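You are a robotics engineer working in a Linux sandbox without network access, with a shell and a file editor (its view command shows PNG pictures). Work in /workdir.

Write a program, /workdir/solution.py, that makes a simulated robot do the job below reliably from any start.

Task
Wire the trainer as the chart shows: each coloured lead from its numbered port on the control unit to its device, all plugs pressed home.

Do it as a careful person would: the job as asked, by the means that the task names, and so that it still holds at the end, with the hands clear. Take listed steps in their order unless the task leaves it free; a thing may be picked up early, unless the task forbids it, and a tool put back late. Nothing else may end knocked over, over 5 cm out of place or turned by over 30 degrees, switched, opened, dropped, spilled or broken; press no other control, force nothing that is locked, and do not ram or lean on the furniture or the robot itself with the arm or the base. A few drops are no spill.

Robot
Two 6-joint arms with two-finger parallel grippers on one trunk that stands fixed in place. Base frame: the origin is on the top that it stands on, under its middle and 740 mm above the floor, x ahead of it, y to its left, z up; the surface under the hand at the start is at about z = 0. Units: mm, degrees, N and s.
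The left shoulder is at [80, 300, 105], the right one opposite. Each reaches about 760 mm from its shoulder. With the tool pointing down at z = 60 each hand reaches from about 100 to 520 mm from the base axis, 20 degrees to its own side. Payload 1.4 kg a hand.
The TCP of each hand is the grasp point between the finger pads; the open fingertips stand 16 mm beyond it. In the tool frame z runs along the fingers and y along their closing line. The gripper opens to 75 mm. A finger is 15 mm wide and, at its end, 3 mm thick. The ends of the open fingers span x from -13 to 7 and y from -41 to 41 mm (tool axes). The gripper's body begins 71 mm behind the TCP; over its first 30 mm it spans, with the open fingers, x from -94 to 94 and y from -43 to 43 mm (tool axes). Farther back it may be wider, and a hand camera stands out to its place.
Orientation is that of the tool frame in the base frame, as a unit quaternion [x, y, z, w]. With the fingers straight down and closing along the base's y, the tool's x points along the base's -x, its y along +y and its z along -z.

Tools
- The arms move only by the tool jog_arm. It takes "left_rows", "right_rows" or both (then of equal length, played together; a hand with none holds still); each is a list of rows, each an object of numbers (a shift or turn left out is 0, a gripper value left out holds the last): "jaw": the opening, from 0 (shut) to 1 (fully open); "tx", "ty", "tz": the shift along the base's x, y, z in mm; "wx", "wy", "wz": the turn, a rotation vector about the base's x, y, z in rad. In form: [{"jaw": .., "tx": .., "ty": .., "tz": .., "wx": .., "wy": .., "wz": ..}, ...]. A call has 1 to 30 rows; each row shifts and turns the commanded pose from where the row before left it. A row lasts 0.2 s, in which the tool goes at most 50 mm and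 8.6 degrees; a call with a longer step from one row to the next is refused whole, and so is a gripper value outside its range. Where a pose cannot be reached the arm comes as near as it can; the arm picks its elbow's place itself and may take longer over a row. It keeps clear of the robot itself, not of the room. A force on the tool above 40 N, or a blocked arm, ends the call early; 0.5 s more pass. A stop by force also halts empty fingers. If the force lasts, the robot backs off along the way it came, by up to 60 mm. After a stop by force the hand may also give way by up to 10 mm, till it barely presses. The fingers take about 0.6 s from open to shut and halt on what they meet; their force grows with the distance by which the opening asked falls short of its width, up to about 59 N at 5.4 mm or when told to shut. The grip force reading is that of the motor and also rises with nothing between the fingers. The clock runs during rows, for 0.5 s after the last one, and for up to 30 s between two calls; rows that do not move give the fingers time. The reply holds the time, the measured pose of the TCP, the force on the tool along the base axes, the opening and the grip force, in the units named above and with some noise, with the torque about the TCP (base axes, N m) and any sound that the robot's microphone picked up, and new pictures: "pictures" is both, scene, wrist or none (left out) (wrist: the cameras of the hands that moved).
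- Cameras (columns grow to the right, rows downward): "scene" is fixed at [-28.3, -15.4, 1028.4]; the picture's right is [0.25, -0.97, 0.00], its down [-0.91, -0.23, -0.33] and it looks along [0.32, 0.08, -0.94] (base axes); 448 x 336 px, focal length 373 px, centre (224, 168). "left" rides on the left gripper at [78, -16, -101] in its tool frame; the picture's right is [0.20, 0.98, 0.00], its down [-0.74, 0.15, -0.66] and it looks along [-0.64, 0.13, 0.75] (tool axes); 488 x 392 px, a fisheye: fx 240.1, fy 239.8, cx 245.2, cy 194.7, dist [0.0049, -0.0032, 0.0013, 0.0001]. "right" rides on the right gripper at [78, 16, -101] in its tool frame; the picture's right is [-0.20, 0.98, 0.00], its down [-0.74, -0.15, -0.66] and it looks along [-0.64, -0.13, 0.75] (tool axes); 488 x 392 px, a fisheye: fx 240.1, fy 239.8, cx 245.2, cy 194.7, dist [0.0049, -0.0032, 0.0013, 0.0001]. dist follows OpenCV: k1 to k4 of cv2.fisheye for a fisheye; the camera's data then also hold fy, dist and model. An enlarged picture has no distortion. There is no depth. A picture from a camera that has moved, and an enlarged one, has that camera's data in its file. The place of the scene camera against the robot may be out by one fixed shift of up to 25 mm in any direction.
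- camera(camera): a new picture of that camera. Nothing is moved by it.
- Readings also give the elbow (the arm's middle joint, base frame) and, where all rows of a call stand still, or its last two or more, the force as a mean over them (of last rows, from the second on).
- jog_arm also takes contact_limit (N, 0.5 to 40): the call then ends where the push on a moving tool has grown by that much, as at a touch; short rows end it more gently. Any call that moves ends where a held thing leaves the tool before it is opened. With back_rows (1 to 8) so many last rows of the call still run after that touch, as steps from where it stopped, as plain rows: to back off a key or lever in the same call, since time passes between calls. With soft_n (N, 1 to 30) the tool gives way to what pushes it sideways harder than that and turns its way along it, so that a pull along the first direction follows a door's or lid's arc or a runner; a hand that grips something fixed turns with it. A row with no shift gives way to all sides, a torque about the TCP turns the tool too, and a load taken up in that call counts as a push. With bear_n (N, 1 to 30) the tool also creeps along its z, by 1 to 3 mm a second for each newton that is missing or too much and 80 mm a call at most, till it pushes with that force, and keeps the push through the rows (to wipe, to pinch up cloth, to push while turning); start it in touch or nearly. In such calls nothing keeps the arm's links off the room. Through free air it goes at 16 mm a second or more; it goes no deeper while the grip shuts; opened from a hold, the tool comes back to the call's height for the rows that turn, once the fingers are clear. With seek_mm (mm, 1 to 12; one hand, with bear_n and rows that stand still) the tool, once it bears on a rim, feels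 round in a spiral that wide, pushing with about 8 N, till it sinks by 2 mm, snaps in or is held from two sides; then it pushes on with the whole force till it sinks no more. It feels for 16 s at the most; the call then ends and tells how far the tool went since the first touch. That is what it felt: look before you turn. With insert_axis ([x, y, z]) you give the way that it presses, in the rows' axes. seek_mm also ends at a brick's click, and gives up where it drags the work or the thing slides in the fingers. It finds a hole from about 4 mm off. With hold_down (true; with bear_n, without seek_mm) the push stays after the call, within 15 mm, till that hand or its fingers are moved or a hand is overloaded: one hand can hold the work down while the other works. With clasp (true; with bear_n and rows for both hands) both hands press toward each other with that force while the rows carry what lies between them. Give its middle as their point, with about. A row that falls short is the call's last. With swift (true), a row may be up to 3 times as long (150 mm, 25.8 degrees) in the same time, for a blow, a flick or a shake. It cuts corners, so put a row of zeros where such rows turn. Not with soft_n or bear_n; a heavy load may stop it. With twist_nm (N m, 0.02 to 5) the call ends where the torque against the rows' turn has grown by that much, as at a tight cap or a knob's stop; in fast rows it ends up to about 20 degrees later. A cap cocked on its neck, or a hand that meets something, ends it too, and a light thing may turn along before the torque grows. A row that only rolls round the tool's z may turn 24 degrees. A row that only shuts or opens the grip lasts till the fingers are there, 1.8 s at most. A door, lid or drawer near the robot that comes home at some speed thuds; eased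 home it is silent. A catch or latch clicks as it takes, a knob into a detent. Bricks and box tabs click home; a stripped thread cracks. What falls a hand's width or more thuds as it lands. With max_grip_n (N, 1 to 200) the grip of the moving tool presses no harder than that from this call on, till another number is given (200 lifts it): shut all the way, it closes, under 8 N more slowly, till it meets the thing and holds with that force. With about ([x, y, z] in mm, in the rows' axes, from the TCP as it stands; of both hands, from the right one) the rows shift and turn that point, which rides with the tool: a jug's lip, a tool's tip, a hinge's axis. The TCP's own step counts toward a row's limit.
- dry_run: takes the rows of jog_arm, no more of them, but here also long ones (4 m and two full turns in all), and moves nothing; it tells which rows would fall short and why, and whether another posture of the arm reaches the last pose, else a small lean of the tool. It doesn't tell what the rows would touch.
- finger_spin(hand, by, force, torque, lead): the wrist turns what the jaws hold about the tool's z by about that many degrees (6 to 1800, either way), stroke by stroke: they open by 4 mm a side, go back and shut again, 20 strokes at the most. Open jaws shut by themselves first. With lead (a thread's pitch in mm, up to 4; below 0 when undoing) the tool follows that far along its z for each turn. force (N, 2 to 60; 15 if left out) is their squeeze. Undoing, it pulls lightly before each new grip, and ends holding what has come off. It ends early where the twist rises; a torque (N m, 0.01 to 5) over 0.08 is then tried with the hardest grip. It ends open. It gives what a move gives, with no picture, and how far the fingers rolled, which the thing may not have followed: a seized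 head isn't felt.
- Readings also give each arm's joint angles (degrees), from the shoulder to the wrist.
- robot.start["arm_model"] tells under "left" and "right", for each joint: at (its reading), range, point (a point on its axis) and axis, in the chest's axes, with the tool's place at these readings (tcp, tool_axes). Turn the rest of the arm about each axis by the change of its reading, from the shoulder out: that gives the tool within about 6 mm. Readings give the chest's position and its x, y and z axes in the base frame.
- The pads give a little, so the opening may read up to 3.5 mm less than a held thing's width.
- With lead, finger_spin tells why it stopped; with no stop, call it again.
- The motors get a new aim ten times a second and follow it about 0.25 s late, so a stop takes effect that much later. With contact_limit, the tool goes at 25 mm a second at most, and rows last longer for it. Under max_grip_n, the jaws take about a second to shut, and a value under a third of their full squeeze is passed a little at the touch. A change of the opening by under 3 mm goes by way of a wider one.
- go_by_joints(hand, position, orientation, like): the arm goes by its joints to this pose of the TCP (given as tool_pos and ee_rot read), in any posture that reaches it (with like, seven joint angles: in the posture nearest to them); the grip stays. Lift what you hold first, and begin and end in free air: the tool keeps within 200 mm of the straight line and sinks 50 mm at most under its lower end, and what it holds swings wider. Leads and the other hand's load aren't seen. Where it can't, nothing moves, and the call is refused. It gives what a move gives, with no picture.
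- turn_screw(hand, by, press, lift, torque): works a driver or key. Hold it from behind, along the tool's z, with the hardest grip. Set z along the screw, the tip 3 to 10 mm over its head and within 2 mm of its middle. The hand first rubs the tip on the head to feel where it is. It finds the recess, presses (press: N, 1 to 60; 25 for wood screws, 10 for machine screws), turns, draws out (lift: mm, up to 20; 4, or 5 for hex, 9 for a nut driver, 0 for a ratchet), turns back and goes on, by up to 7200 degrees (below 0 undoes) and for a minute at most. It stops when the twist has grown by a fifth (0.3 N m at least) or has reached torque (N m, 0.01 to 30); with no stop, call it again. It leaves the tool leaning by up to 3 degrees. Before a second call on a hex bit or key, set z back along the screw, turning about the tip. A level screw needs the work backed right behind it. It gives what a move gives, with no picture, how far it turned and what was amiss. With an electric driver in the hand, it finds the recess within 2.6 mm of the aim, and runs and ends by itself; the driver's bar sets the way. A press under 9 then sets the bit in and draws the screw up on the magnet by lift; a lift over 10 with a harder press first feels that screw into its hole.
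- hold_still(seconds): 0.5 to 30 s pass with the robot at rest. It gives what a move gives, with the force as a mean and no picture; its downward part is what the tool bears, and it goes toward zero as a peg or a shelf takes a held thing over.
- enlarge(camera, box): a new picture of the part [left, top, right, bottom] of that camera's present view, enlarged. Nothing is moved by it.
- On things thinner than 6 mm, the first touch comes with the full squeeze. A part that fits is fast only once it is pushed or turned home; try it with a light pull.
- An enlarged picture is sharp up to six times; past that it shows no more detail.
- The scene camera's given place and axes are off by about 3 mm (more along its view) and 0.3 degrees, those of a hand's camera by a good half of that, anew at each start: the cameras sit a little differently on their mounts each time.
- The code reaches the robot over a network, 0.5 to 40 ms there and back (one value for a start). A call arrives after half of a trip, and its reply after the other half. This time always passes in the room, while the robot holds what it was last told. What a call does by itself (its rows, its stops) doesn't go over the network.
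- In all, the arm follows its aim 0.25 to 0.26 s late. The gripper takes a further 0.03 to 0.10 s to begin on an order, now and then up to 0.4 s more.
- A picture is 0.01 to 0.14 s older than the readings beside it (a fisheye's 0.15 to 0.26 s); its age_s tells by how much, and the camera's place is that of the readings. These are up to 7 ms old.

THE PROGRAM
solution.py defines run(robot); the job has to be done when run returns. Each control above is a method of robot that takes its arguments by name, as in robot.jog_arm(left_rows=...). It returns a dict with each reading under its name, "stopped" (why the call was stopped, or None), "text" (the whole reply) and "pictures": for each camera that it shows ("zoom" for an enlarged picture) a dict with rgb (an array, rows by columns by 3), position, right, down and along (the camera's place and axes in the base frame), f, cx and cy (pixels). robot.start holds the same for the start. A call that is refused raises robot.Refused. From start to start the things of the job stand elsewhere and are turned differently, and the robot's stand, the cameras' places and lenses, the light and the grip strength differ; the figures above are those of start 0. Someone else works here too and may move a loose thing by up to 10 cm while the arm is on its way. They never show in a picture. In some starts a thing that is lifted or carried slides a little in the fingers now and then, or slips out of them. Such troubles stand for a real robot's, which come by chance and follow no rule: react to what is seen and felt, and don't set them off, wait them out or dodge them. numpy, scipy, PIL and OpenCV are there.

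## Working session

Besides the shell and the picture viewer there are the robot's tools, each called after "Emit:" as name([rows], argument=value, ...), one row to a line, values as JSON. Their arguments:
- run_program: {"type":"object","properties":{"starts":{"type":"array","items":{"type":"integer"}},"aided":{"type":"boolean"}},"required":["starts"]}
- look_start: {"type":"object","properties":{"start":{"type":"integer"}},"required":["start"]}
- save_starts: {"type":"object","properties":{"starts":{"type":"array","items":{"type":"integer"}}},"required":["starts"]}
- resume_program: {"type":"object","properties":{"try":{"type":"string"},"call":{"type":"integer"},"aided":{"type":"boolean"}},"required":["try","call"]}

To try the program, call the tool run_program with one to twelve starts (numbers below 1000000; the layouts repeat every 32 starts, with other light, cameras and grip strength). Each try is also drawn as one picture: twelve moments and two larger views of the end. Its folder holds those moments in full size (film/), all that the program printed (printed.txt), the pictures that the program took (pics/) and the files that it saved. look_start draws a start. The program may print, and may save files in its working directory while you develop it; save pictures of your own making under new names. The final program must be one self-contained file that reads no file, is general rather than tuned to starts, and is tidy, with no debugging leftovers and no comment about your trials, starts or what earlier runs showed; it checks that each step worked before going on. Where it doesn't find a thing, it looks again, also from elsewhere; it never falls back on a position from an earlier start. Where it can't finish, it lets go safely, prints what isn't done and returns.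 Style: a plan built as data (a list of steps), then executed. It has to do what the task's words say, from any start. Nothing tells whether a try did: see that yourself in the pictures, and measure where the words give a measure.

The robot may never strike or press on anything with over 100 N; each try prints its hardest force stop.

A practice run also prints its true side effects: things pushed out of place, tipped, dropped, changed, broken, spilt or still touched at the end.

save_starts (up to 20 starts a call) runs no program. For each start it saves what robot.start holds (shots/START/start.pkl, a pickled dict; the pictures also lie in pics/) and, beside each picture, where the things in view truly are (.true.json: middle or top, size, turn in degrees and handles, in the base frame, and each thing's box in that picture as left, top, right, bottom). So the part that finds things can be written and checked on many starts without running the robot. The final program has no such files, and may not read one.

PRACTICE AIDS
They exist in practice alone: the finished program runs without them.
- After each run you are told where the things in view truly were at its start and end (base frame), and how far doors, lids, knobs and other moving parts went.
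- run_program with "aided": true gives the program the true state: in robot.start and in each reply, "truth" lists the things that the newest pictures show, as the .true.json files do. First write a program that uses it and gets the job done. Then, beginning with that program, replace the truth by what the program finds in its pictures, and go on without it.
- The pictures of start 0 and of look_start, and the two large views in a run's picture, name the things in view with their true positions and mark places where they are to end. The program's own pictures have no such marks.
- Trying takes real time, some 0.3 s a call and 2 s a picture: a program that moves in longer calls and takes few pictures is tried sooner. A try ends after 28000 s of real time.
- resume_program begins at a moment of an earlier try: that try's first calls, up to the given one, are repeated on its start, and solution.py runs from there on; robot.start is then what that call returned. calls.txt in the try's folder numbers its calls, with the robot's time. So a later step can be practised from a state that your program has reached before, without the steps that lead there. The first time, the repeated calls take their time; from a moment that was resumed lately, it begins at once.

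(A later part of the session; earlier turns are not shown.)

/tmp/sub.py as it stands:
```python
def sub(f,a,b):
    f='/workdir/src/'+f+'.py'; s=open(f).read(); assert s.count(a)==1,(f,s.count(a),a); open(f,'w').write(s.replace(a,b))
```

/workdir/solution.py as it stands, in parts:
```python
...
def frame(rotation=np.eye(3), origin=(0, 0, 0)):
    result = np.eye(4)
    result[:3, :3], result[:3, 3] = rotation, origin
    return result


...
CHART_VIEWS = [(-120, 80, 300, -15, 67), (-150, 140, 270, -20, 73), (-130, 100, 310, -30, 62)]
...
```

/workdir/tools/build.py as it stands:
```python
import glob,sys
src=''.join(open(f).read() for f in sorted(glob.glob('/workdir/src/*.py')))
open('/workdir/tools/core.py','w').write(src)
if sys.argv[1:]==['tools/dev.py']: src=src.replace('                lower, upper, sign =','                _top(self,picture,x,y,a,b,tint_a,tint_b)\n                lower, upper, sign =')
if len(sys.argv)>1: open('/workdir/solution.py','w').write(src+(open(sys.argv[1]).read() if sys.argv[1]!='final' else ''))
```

Emit:
run_program(starts=[2,6,18,20,22,28,26,9], aided=true)

```text
start 2: the program ran to its end; ended at 65 s after 42 calls; force stops 0; side effects: none; picture: runs/055_start2/film.png
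truly, at the start (base frame, mm): red patch lead middle [275.0, 126.0, 3.0]; red plug middle [397.0, 152.0, 8.0], turned -97.0 degrees; red plug middle [388.0, 73.0, 8.0], turned -97.0 degrees; yellow patch lead middle [299.0, -137.0, 3.0]; yellow plug middle [422.0, -118.0, 8.0], turned -100.0 degrees; yellow plug middle [408.0, -197.0, 8.0], turned -100.0 degrees; blue patch lead middle [335.0, 273.0, 3.0]; blue plug middle [450.0, 319.0, 8.0], turned -87.0 degrees; blue plug middle [455.0, 239.0, 8.0], turned -87.0 degrees; green patch lead middle [320.0, -24.0, 3.0]; green plug middle [437.0, 19.0, 8.0], turned -88.0 degrees; green plug middle [440.0, -61.0, 8.0], turned -88.0 degrees; yellow block middle [455.0, -465.0, 13.0], turned -69.0 degrees; red block middle [355.0, -475.0, 13.0], turned -99.0 degrees; upper arm link middle [442.0, -627.0, 162.0], turned to 0.0 degrees (shut 0.0, open 90.0); arm turret middle [442.0, -627.0, 61.0], turned to -0.0 degrees (shut -30.0, open 90.0)
truly, at the end (base frame, mm): red patch lead middle [275.0, 126.0, 3.0]; red plug middle [397.0, 152.0, 8.0], turned -97.0 degrees; red plug middle [388.0, 73.0, 8.0], turned -97.0 degrees; yellow patch lead middle [299.0, -137.0, 3.0]; yellow plug middle [422.0, -118.0, 8.0], turned -100.0 degrees; yellow plug middle [408.0, -197.0, 8.0], turned -100.0 degrees; blue patch lead middle [335.0, 273.0, 3.0]; blue plug middle [450.0, 319.0, 8.0], turned -87.0 degrees; blue plug middle [455.0, 239.0, 8.0], turned -87.0 degrees; green patch lead middle [320.0, -24.0, 3.0]; green plug middle [437.0, 19.0, 8.0], turned -88.0 degrees; green plug middle [440.0, -61.0, 8.0], turned -88.0 degrees; red block middle [355.0, -475.0, 13.0], turned -99.0 degrees; yellow block middle [455.0, -465.0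, 13.0], turned -69.0 degrees; forearm link middle [443.0, -628.0, 267.0], turned to -0.0 degrees (shut 0.0, open 90.0); upper arm link middle [442.0, -627.0, 162.0], turned to 0.0 degrees (shut 0.0, open 90.0)
truly, parts that move: upper arm link turns from 0 (shut) to 90 (open) degrees: 0 at the start, 0 to 0 on the way, 0 at the end; arm turret turns from -30 (shut) to 90 (open) degrees: -0 at the start, -0 to -0 on the way, -0 at the end; forearm link turns from 0 (shut) to 90 (open) degrees: -0 at the start, -0 to -0 on the way, -0 at the end; suction wrist turns from 0 (shut) to 120 (open) degrees: 0 at the start, 0 to 0 on the way, 0 at the end
ok4:0.87/0.33 ok4:0.86/0.30 ok4:0.86/0.29 ok4:0.89/0.35 ok4:0.89/0.34 ok4:0.88/0.33 The chart shows: red from port 1 to MOTOR, yellow from port 2 to BEAM, blue from port 3 to VALVE, green from port 4 to COLOUR

start 6: the program ran to its end; ended at 65 s after 42 calls; force stops 0; side effects: none; picture: runs/055_start6/film.png
truly, at the start (base frame, mm): red patch lead middle [318.0, 120.0, 3.0]; red plug middle [427.0, 169.0, 8.0], turned -78.0 degrees; red plug middle [443.0, 91.0, 8.0], turned -78.0 degrees; yellow patch lead middle [245.0, -191.0, 3.0]; yellow plug middle [355.0, -132.0, 8.0], turned -80.0 degrees; yellow plug middle [368.0, -210.0, 8.0], turned -80.0 degrees; blue patch lead middle [242.0, 334.0, 3.0]; blue plug middle [349.0, 399.0, 8.0], turned -77.0 degrees; blue plug middle [366.0, 321.0, 8.0], turned -77.0 degrees; green patch lead middle [253.0, 36.0, 3.0]; green plug middle [371.0, 74.0, 8.0], turned -91.0 degrees; green plug middle [370.0, -6.0, 8.0], turned -91.0 degrees; yellow block middle [455.0, -415.0, 13.0], turned -69.0 degrees; red block middle [355.0, -425.0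, 13.0], turned -99.0 degrees; upper arm link middle [442.0, -577.0, 162.0], turned to 0.0 degrees (shut 0.0, open 90.0); arm turret middle [442.0, -577.0, 61.0], turned to -0.0 degrees (shut -30.0, open 90.0)
truly, at the end (base frame, mm): red patch lead middle [318.0, 120.0, 3.0]; red plug middle [427.0, 169.0, 8.0], turned -78.0 degrees; red plug middle [443.0, 91.0, 8.0], turned -78.0 degrees; yellow patch lead middle [245.0, -191.0, 3.0]; yellow plug middle [355.0, -132.0, 8.0], turned -80.0 degrees; yellow plug middle [368.0, -210.0, 8.0], turned -80.0 degrees; blue patch lead middle [242.0, 334.0, 3.0]; blue plug middle [349.0, 399.0, 8.0], turned -77.0 degrees; blue plug middle [366.0, 321.0, 8.0], turned -77.0 degrees; green patch lead middle [253.0, 36.0, 3.0]; green plug middle [371.0, 74.0, 8.0], turned -91.0 degrees; green plug middle [370.0, -6.0, 8.0], turned -91.0 degrees; red block middle [355.0, -425.0, 13.0], turned -99.0 degrees; yellow block middle [455.0, -415.0, 13.0], turned -69.0 degrees; forearm link middle [443.0, -578.0, 267.0], turned to -0.0 degrees (shut 0.0, open 90.0); upper arm link middle [442.0, -577.0, 162.0], turned to 0.0 degrees (shut 0.0, open 90.0)
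truly, parts that move: upper arm link turns from 0 (shut) to 90 (open) degrees: 0 at the start, 0 to 0 on the way, 0 at the end; arm turret turns from -30 (shut) to 90 (open) degrees: -0 at the start, -0 to -0 on the way, -0 at the end; forearm link turns from 0 (shut) to 90 (open) degrees: -0 at the start, -0 to -0 on the way, -0 at the end; suction wrist turns from 0 (shut) to 120 (open) degrees: 0 at the start, 0 to 0 on the way, 0 at the end
ok4:0.86/0.25 ok4:0.85/0.23 ok4:0.84/0.22 ok4:0.82/0.26 ok4:0.78/0.25 ok4:0.81/0.26 The chart shows: red from port 1 to MOTOR, yellow from port 2 to BEAM, blue from port 3 to VALVE, green from port 4 to COLOUR

start 18: the program ran to its end; ended at 66 s after 42 calls; force stops 0; side effects: none; picture: runs/055_start18/film.png
truly, at the start (base frame, mm): red patch lead middle [275.0, -14.0, 3.0]; red plug middle [386.0, 42.0, 8.0], turned -82.0 degrees; red plug middle [398.0, -37.0, 8.0], turned -82.0 degrees; yellow patch lead middle [261.0, -139.0, 3.0]; yellow plug middle [384.0, -120.0, 8.0], turned -101.0 degrees; yellow plug middle [370.0, -199.0, 8.0], turned -100.0 degrees; blue patch lead middle [191.0, 237.0, 3.0]; blue plug middle [309.0, 276.0, 8.0], turned -90.0 degrees; blue plug middle [309.0, 196.0, 8.0], turned -90.0 degrees; green patch lead middle [253.0, -48.0, 4.0]; green plug middle [367.0, -2.0, 8.0], turned -81.0 degrees; green plug middle [375.0, -79.0, 8.0], turned -94.0 degrees; yellow block middle [455.0, -465.0, 13.0], turned -69.0 degrees; red block middle [355.0, -475.0, 13.0], turned -99.0 degrees; upper arm link middle [442.0, -627.0, 162.0], turned to 0.0 degrees (shut 0.0, open 90.0); arm turret middle [442.0, -627.0, 61.0], turned to -0.0 degrees (shut -30.0, open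 90.0)
truly, at the end (base frame, mm): red patch lead middle [275.0, -14.0, 3.0]; red plug middle [386.0, 42.0, 8.0], turned -82.0 degrees; red plug middle [398.0, -37.0, 8.0], turned -82.0 degrees; yellow patch lead middle [261.0, -139.0, 3.0]; yellow plug middle [384.0, -120.0, 8.0], turned -101.0 degrees; yellow plug middle [370.0, -199.0, 8.0], turned -100.0 degrees; blue patch lead middle [191.0, 237.0, 3.0]; blue plug middle [309.0, 276.0, 8.0], turned -90.0 degrees; blue plug middle [309.0, 196.0, 8.0], turned -90.0 degrees; green patch lead middle [253.0, -48.0, 4.0]; green plug middle [367.0, -2.0, 8.0], turned -81.0 degrees; green plug middle [375.0, -79.0, 8.0], turned -94.0 degrees; red block middle [355.0, -475.0, 13.0], turned -99.0 degrees; yellow block middle [455.0, -465.0, 13.0], turned -69.0 degrees; forearm link middle [443.0, -628.0, 267.0], turned to -0.0 degrees (shut 0.0, open 90.0); upper arm link middle [442.0, -627.0, 162.0], turned to 0.0 degrees (shut 0.0, open 90.0)
truly, parts that move: upper arm link turns from 0 (shut) to 90 (open) degrees: 0 at the start, 0 to 0 on the way, 0 at the end; arm turret turns from -30 (shut) to 90 (open) degrees: -0 at the start, -0 to -0 on the way, -0 at the end; forearm link turns from 0 (shut) to 90 (open) degrees: -0 at the start, -0 to -0 on the way, -0 at the end; suction wrist turns from 0 (shut) to 120 (open) degrees: 0 at the start, 0 to 0 on the way, 0 at the end
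ok4:0.87/0.32 ok4:0.85/0.33 ok4:0.86/0.31 ok4:0.86/0.28 ok4:0.85/0.27 ok4:0.86/0.28 The chart shows: red from port 1 to MOTOR, yellow from port 2 to BEAM, blue from port 3 to VALVE, green from port 4 to COLOUR

start 20: the program ran to its end; ended at 66 s after 42 calls; force stops 0; side effects: none; picture: runs/055_start20/film.png
truly, at the start (base frame, mm): red patch lead middle [247.0, 97.0, 3.0]; red plug middle [362.0, 143.0, 8.0], turned -87.0 degrees; red plug middle [367.0, 63.0, 8.0], turned -87.0 degrees; yellow patch lead middle [282.0, -236.0, 3.0]; yellow plug middle [379.0, -158.0, 8.0], turned -70.0 degrees; yellow plug middle [406.0, -233.0, 8.0], turned -70.0 degrees; blue patch lead middle [263.0, 381.0, 3.0]; blue plug middle [384.0, 349.0, 8.0], turned -124.0 degrees; blue plug middle [339.0, 282.0, 8.0], turned -124.0 degrees; green patch lead middle [316.0, -41.0, 3.0]; green plug middle [440.0, -34.0, 8.0], turned -105.0 degrees; green plug middle [419.0, -111.0, 8.0], turned -105.0 degrees; yellow block middle [455.0, -465.0, 13.0], turned -69.0 degrees; red block middle [355.0, -475.0, 13.0], turned -99.0 degrees; upper arm link middle [442.0, -627.0, 162.0], turned to 0.0 degrees (shut 0.0, open 90.0); arm turret middle [442.0, -627.0, 61.0], turned to -0.0 degrees (shut -30.0, open 90.0)
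truly, at the end (base frame, mm): red patch lead middle [247.0, 97.0, 3.0]; red plug middle [362.0, 143.0, 8.0], turned -87.0 degrees; red plug middle [367.0, 63.0, 8.0], turned -87.0 degrees; yellow patch lead middle [282.0, -236.0, 3.0]; yellow plug middle [379.0, -158.0, 8.0], turned -70.0 degrees; yellow plug middle [406.0, -233.0, 8.0], turned -70.0 degrees; blue patch lead middle [263.0, 381.0, 3.0]; blue plug middle [384.0, 349.0, 8.0], turned -124.0 degrees; blue plug middle [339.0, 282.0, 8.0], turned -124.0 degrees; green patch lead middle [316.0, -41.0, 3.0]; green plug middle [440.0, -34.0, 8.0], turned -105.0 degrees; green plug middle [419.0, -111.0, 8.0], turned -105.0 degrees; red block middle [355.0, -475.0, 13.0], turned -99.0 degrees; yellow block middle [455.0, -465.0, 13.0], turned -69.0 degrees; forearm link middle [443.0, -628.0, 267.0], turned to -0.0 degrees (shut 0.0, open 90.0); upper arm link middle [442.0, -627.0, 162.0], turned to 0.0 degrees (shut 0.0, open 90.0)
truly, parts that move: upper arm link turns from 0 (shut) to 90 (open) degrees: 0 at the start, 0 to 0 on the way, 0 at the end; arm turret turns from -30 (shut) to 90 (open) degrees: -0 at the start, -0 to -0 on the way, -0 at the end; forearm link turns from 0 (shut) to 90 (open) degrees: -0 at the start, -0 to -0 on the way, -0 at the end; suction wrist turns from 0 (shut) to 120 (open) degrees: 0 at the start, 0 to 0 on the way, 0 at the end
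ok4:0.87/0.28 ok4:0.84/0.24 ok4:0.83/0.21 ok4:0.86/0.36 ok4:0.88/0.32 ok4:0.87/0.34 The chart shows: red from port 1 to MOTOR, yellow from port 2 to BEAM, blue from port 3 to VALVE, green from port 4 to COLOUR

start 22: the program ran to its end; ended at 65 s after 42 calls; force stops 0; side effects: none; picture: runs/055_start22/film.png
truly, at the start (base frame, mm): red patch lead middle [216.0, 223.0, 3.0]; red plug middle [340.0, 210.0, 8.0], turned -115.0 degrees; red plug middle [307.0, 137.0, 8.0], turned -115.0 degrees; yellow patch lead middle [168.0, -62.0, 4.0]; yellow plug middle [276.0, 1.0, 8.0], turned -78.0 degrees; yellow plug middle [291.0, -78.0, 8.0], turned -78.0 degrees; blue patch lead middle [280.0, 358.0, 3.0]; blue plug middle [371.0, 442.0, 8.0], turned -66.0 degrees; blue plug middle [404.0, 369.0, 8.0], turned -66.0 degrees; green patch lead middle [297.0, -74.0, 3.0]; green plug middle [415.0, -34.0, 8.0], turned -90.0 degrees; green plug middle [415.0, -114.0, 8.0], turned -90.0 degrees; yellow block middle [405.0, -415.0, 13.0], turned -69.0 degrees; red block middle [305.0, -425.0, 13.0], turned -99.0 degrees; upper arm link middle [392.0, -577.0, 162.0], turned to 0.0 degrees (shut 0.0, open 90.0); arm turret middle [392.0, -577.0, 61.0], turned to -0.0 degrees (shut -30.0, open 90.0)
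truly, at the end (base frame, mm): red patch lead middle [216.0, 223.0, 3.0]; red plug middle [340.0, 210.0, 8.0], turned -115.0 degrees; red plug middle [307.0, 137.0, 8.0], turned -115.0 degrees; yellow patch lead middle [168.0, -62.0, 4.0]; yellow plug middle [276.0, 1.0, 8.0], turned -78.0 degrees; yellow plug middle [291.0, -78.0, 8.0], turned -78.0 degrees; blue patch lead middle [280.0, 358.0, 3.0]; blue plug middle [371.0, 442.0, 8.0], turned -66.0 degrees; blue plug middle [404.0, 369.0, 8.0], turned -66.0 degrees; green patch lead middle [297.0, -74.0, 3.0]; green plug middle [415.0, -34.0, 8.0], turned -90.0 degrees; green plug middle [415.0, -114.0, 8.0], turned -90.0 degrees; red block middle [305.0, -425.0, 13.0], turned -99.0 degrees; yellow block middle [405.0, -415.0, 13.0], turned -69.0 degrees; forearm link middle [393.0, -578.0, 267.0], turned to -0.0 degrees (shut 0.0, open 90.0); upper arm link middle [392.0, -577.0, 162.0], turned to 0.0 degrees (shut 0.0, open 90.0)
truly, parts that move: upper arm link turns from 0 (shut) to 90 (open) degrees: 0 at the start, 0 to 0 on the way, 0 at the end; arm turret turns from -30 (shut) to 90 (open) degrees: -0 at the start, -0 to -0 on the way, -0 at the end; forearm link turns from 0 (shut) to 90 (open) degrees: -0 at the start, -0 to -0 on the way, -0 at the end; suction wrist turns from 0 (shut) to 120 (open) degrees: 0 at the start, 0 to 0 on the way, 0 at the end
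ok4:0.87/0.31 ok4:0.85/0.29 ok4:0.86/0.23 ok4:0.86/0.32 ok4:0.85/0.33 ok4:0.86/0.33 The chart shows: red from port 1 to MOTOR, yellow from port 2 to BEAM, blue from port 3 to VALVE, green from port 4 to COLOUR

start 28: the program ran to its end; ended at 64 s after 42 calls; force stops 0; side effects: none; picture: runs/055_start28/film.png
truly, at the start (base frame, mm): red patch lead middle [301.0, 103.0, 3.0]; red plug middle [400.0, 178.0, 8.0], turned -71.0 degrees; red plug middle [425.0, 103.0, 8.0], turned -71.0 degrees; yellow patch lead middle [289.0, -177.0, 3.0]; yellow plug middle [405.0, -132.0, 8.0], turned -88.0 degrees; yellow plug middle [408.0, -212.0, 8.0], turned -88.0 degrees; blue patch lead middle [256.0, 343.0, 3.0]; blue plug middle [377.0, 311.0, 8.0], turned -124.0 degrees; blue plug middle [333.0, 244.0, 8.0], turned -124.0 degrees; green patch lead middle [280.0, -66.0, 3.0]; green plug middle [383.0, 4.0, 8.0], turned -75.0 degrees; green plug middle [404.0, -73.0, 8.0], turned -75.0 degrees; yellow block middle [455.0, -465.0, 13.0], turned -69.0 degrees; red block middle [355.0, -475.0, 13.0], turned -99.0 degrees; upper arm link middle [442.0, -627.0, 162.0], turned to 0.0 degrees (shut 0.0, open 90.0); arm turret middle [442.0, -627.0, 61.0], turned to -0.0 degrees (shut -30.0, open 90.0)
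truly, at the end (base frame, mm): red patch lead middle [301.0, 103.0, 3.0]; red plug middle [400.0, 178.0, 8.0], turned -71.0 degrees; red plug middle [425.0, 103.0, 8.0], turned -71.0 degrees; yellow patch lead middle [289.0, -177.0, 3.0]; yellow plug middle [405.0, -132.0, 8.0], turned -88.0 degrees; yellow plug middle [408.0, -212.0, 8.0], turned -88.0 degrees; blue patch lead middle [256.0, 343.0, 3.0]; blue plug middle [377.0, 311.0, 8.0], turned -124.0 degrees; blue plug middle [333.0, 244.0, 8.0], turned -124.0 degrees; green patch lead middle [280.0, -66.0, 3.0]; green plug middle [383.0, 4.0, 8.0], turned -75.0 degrees; green plug middle [404.0, -73.0, 8.0], turned -75.0 degrees; red block middle [355.0, -475.0, 13.0], turned -99.0 degrees; yellow block middle [455.0, -465.0, 13.0], turned -69.0 degrees; forearm link middle [443.0, -628.0, 267.0], turned to -0.0 degrees (shut 0.0, open 90.0); upper arm link middle [442.0, -627.0, 162.0], turned to 0.0 degrees (shut 0.0, open 90.0)
truly, parts that move: upper arm link turns from 0 (shut) to 90 (open) degrees: 0 at the start, 0 to 0 on the way, 0 at the end; arm turret turns from -30 (shut) to 90 (open) degrees: -0 at the start, -0 to -0 on the way, -0 at the end; forearm link turns from 0 (shut) to 90 (open) degrees: -0 at the start, -0 to -0 on the way, -0 at the end; suction wrist turns from 0 (shut) to 120 (open) degrees: 0 at the start, 0 to 0 on the way, 0 at the end
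ok4:0.87/0.35 ok4:0.85/0.34 ok4:0.87/0.34 ok4:0.85/0.33 ok4:0.86/0.34 ok4:0.86/0.33 The chart shows: red from port 1 to MOTOR, yellow from port 2 to BEAM, blue from port 3 to VALVE, green from port 4 to COLOUR

start 26: the program ran to its end; ended at 64 s after 42 calls; force stops 0; side effects: none; picture: runs/055_start26/film.png
truly, at the start (base frame, mm): red patch lead middle [250.0, -7.0, 3.0]; red plug middle [345.0, 73.0, 8.0], turned -69.0 degrees; red plug middle [374.0, -1.0, 8.0], turned -69.0 degrees; yellow patch lead middle [283.0, -229.0, 3.0]; yellow plug middle [409.0, -255.0, 8.0], turned -127.0 degrees; yellow plug middle [361.0, -319.0, 8.0], turned -127.0 degrees; blue patch lead middle [234.0, 232.0, 3.0]; blue plug middle [353.0, 192.0, 8.0], turned -127.0 degrees; blue plug middle [305.0, 128.0, 8.0], turned -127.0 degrees; green patch lead middle [203.0, -136.0, 3.0]; green plug middle [320.0, -93.0, 8.0], turned -89.0 degrees; green plug middle [322.0, -173.0, 8.0], turned -89.0 degrees; wiring chart middle [628.0, -111.0, 188.0], turned -91.0 degrees; yellow block middle [405.0, -565.0, 13.0], turned -69.0 degrees; red block middle [305.0, -575.0, 13.0], turned -99.0 degrees; upper arm link middle [392.0, -727.0, 162.0], turned to 0.0 degrees (shut 0.0, open 90.0)
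truly, at the end (base frame, mm): red patch lead middle [250.0, -7.0, 3.0]; red plug middle [345.0, 73.0, 8.0], turned -69.0 degrees; red plug middle [374.0, -1.0, 8.0], turned -69.0 degrees; yellow patch lead middle [283.0, -229.0, 3.0]; yellow plug middle [409.0, -255.0, 8.0], turned -127.0 degrees; yellow plug middle [361.0, -319.0, 8.0], turned -127.0 degrees; blue patch lead middle [234.0, 232.0, 3.0]; blue plug middle [353.0, 192.0, 8.0], turned -127.0 degrees; blue plug middle [305.0, 128.0, 8.0], turned -127.0 degrees; green patch lead middle [203.0, -136.0, 3.0]; green plug middle [320.0, -93.0, 8.0], turned -89.0 degrees; green plug middle [322.0, -173.0, 8.0], turned -89.0 degrees; red block middle [305.0, -575.0, 13.0], turned -99.0 degrees; yellow block middle [405.0, -565.0, 13.0], turned -69.0 degrees; wiring chart middle [628.0, -111.0, 188.0], turned -91.0 degrees
truly, parts that move: upper arm link turns from 0 (shut) to 90 (open) degrees: 0 at the start, 0 to 0 on the way, 0 at the end; arm turret turns from -30 (shut) to 90 (open) degrees: -0 at the start, -0 to -0 on the way, -0 at the end; forearm link turns from 0 (shut) to 90 (open) degrees: -0 at the start, -0 to -0 on the way, -0 at the end; suction wrist turns from 0 (shut) to 120 (open) degrees: 0 at the start, 0 to 0 on the way, 0 at the end
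ok4:0.89/0.29 ok4:0.89/0.27 ok4:0.89/0.31 ok4:0.88/0.31 ok4:0.86/0.29 ok4:0.87/0.25 The chart shows: red from port 1 to MOTOR, yellow from port 2 to BEAM, blue from port 3 to VALVE, green from port 4 to COLOUR

start 9: the program ran to its end; ended at 65 s after 42 calls; force stops 0; side effects: none; picture: runs/055_start9/film.png
truly, at the start (base frame, mm): red patch lead middle [249.0, 110.0, 3.0]; red plug middle [361.0, 165.0, 8.0], turned -82.0 degrees; red plug middle [372.0, 85.0, 8.0], turned -82.0 degrees; yellow patch lead middle [152.0, 4.0, 3.0]; yellow plug middle [276.0, -1.0, 8.0], turned -111.0 degrees; yellow plug middle [247.0, -75.0, 8.0], turned -111.0 degrees; blue patch lead middle [209.0, 376.0, 3.0]; blue plug middle [333.0, 363.0, 8.0], turned -115.0 degrees; blue plug middle [300.0, 290.0, 8.0], turned -115.0 degrees; green patch lead middle [270.0, -44.0, 9.0]; green plug middle [383.0, -1.0, 8.0], turned -87.0 degrees; green plug middle [388.0, -80.0, 8.0], turned -86.0 degrees; yellow block middle [405.0, -415.0, 13.0], turned -69.0 degrees; red block middle [305.0, -425.0, 13.0], turned -99.0 degrees; wiring chart middle [628.0, 129.0, 188.0], turned -91.0 degrees; upper arm link middle [392.0, -577.0, 162.0], turned to 0.0 degrees (shut 0.0, open 90.0)
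truly, at the end (base frame, mm): red patch lead middle [249.0, 110.0, 3.0]; red plug middle [361.0, 165.0, 8.0], turned -82.0 degrees; red plug middle [372.0, 85.0, 8.0], turned -82.0 degrees; yellow patch lead middle [152.0, 4.0, 3.0]; yellow plug middle [276.0, -1.0, 8.0], turned -111.0 degrees; yellow plug middle [247.0, -75.0, 8.0], turned -111.0 degrees; blue patch lead middle [209.0, 376.0, 3.0]; blue plug middle [333.0, 363.0, 8.0], turned -115.0 degrees; blue plug middle [300.0, 290.0, 8.0], turned -115.0 degrees; green patch lead middle [270.0, -44.0, 9.0]; green plug middle [383.0, -1.0, 8.0], turned -87.0 degrees; green plug middle [388.0, -80.0, 8.0], turned -86.0 degrees; red block middle [305.0, -425.0, 13.0], turned -99.0 degrees; yellow block middle [405.0, -415.0, 13.0], turned -69.0 degrees; forearm link middle [393.0, -578.0, 267.0], turned to -0.0 degrees (shut 0.0, open 90.0); upper arm link middle [392.0, -577.0, 162.0], turned to 0.0 degrees (shut 0.0, open 90.0)
truly, parts that move: upper arm link turns from 0 (shut) to 90 (open) degrees: 0 at the start, 0 to 0 on the way, 0 at the end; arm turret turns from -30 (shut) to 90 (open) degrees: -0 at the start, -0 to -0 on the way, -0 at the end; forearm link turns from 0 (shut) to 90 (open) degrees: -0 at the start, -0 to -0 on the way, -0 at the end; suction wrist turns from 0 (shut) to 120 (open) degrees: 0 at the start, 0 to 0 on the way, 0 at the end
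ok4:0.85/0.34 ok4:0.86/0.30 ok4:0.87/0.30 ok4:0.85/0.30 ok4:0.84/0.29 ok4:0.85/0.27 The chart shows: red from port 1 to MOTOR, yellow from port 2 to BEAM, blue from port 3 to VALVE, green from port 4 to COLOUR
```

```bash
cd /workdir && python3 /dev/stdin <<'E'
import sys; sys.path.insert(0,'/tmp')
from sub import sub
sub('h_run','''# The same in the trainer frame.
CHART_VIEWS''','''# Such poses in the trainer frame, from which the whole chart shows beside the fingers.
CHART_VIEWS''')
sub('b_face','''    return np.array(points, float), np.array(normals, float), np.array(wide)''','''    return np.array(points, float), np.array(normals, float), np.array(wide)''') if False else None
E
python3 tools/build.py final && awk 'length>120' solution.py; python3 - <<'E'
import ast,re,collections
src=open('/workdir/solution.py').read(); t=ast.parse(src)
names=collections.Counter(re.findall(r'[A-Za-z_]\w*',src))
defs=set()
for n in ast.walk(t):
    if isinstance(n,(ast.FunctionDef,ast.ClassDef)): defs.add(n.name)
    if isinstance(n,ast.Name) and isinstance(n.ctx,ast.Store): defs.add(n.id)
    if isinstance(n,ast.Attribute) and isinstance(n.ctx,ast.Store): defs.add(n.attr)
print('once',[d for d in defs if names[d]==1])
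for f in ast.walk(t):
    if isinstance(f,ast.FunctionDef):
        st={n.id for n in ast.walk(f) if isinstance(n,ast.Name) and isinstance(n.ctx,ast.Store)}|{a.arg for a in f.args.args}
        ld={n.id for n in ast.walk(f) if isinstance(n,ast.Name) and isinstance(n.ctx,ast.Load)}
        u=st-ld-{'_','self'}
        if u: print(f.name,u)
print(len(src.splitlines()), re.findall(r'open\(|pickle|truth|imwrite|debug',src))
E
cp -r src src_056; tail -45 solution.py
```

```text
once []
1784 []
            try:
                actions[step.action](step)
            except (Trouble, self.robot.Refused) as trouble:
                print(f"Trying anew: {trouble}.")
                self.setbacks[step.end, step.hand.side, step.hold.along] += 1
                coming = None
            self.busy = (coming or step).end // 2
            step.hand.view_from(REST)
            if (any("pop" in hand.sounds for hand in self.hands) or len(self.depths) == len(ENDS)
                    or self.depths.get(self.wiring.ends[step.end][1], HOME_DEPTH) < SEATED_DEPTH):
                self.inspect()
            self.survey()
            if coming is None or not self.as_foreseen(step, coming):
                return

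    def undone(self):
        if self.wiring is None:
            return [f"{colour} lead" for colour in COLOURS]
        return [f"{colour} lead in socket {socket}" for colour, socket in self.wiring.ends
                if self.depths.get(socket, 0) < SEATED_DEPTH]

    def work(self):
        """Plans and executes till no step is left."""
        self.find_trainer()
        self.wiring = self.wiring or self.read_chart()
        self.survey()
        for _ in range(MOST_PLANS):
            plan = self.make_plan()
            if not plan:
                return
            self.execute(plan)
        raise Trouble("the steps do not get the job any further")


def run(robot):
    bench = Bench(robot)
    try:
        bench.work()
        if bench.undone():
            print("No step is left, but not all is wired. Looking at everything anew.")
            bench.work()
    except (Trouble, robot.Refused) as trouble:
        print(f"Stopped: {trouble}.")
    bench.park()
    print("Not done: " + ", ".join(bench.undone()) if bench.undone() else "All leads are wired as the chart shows.")
```

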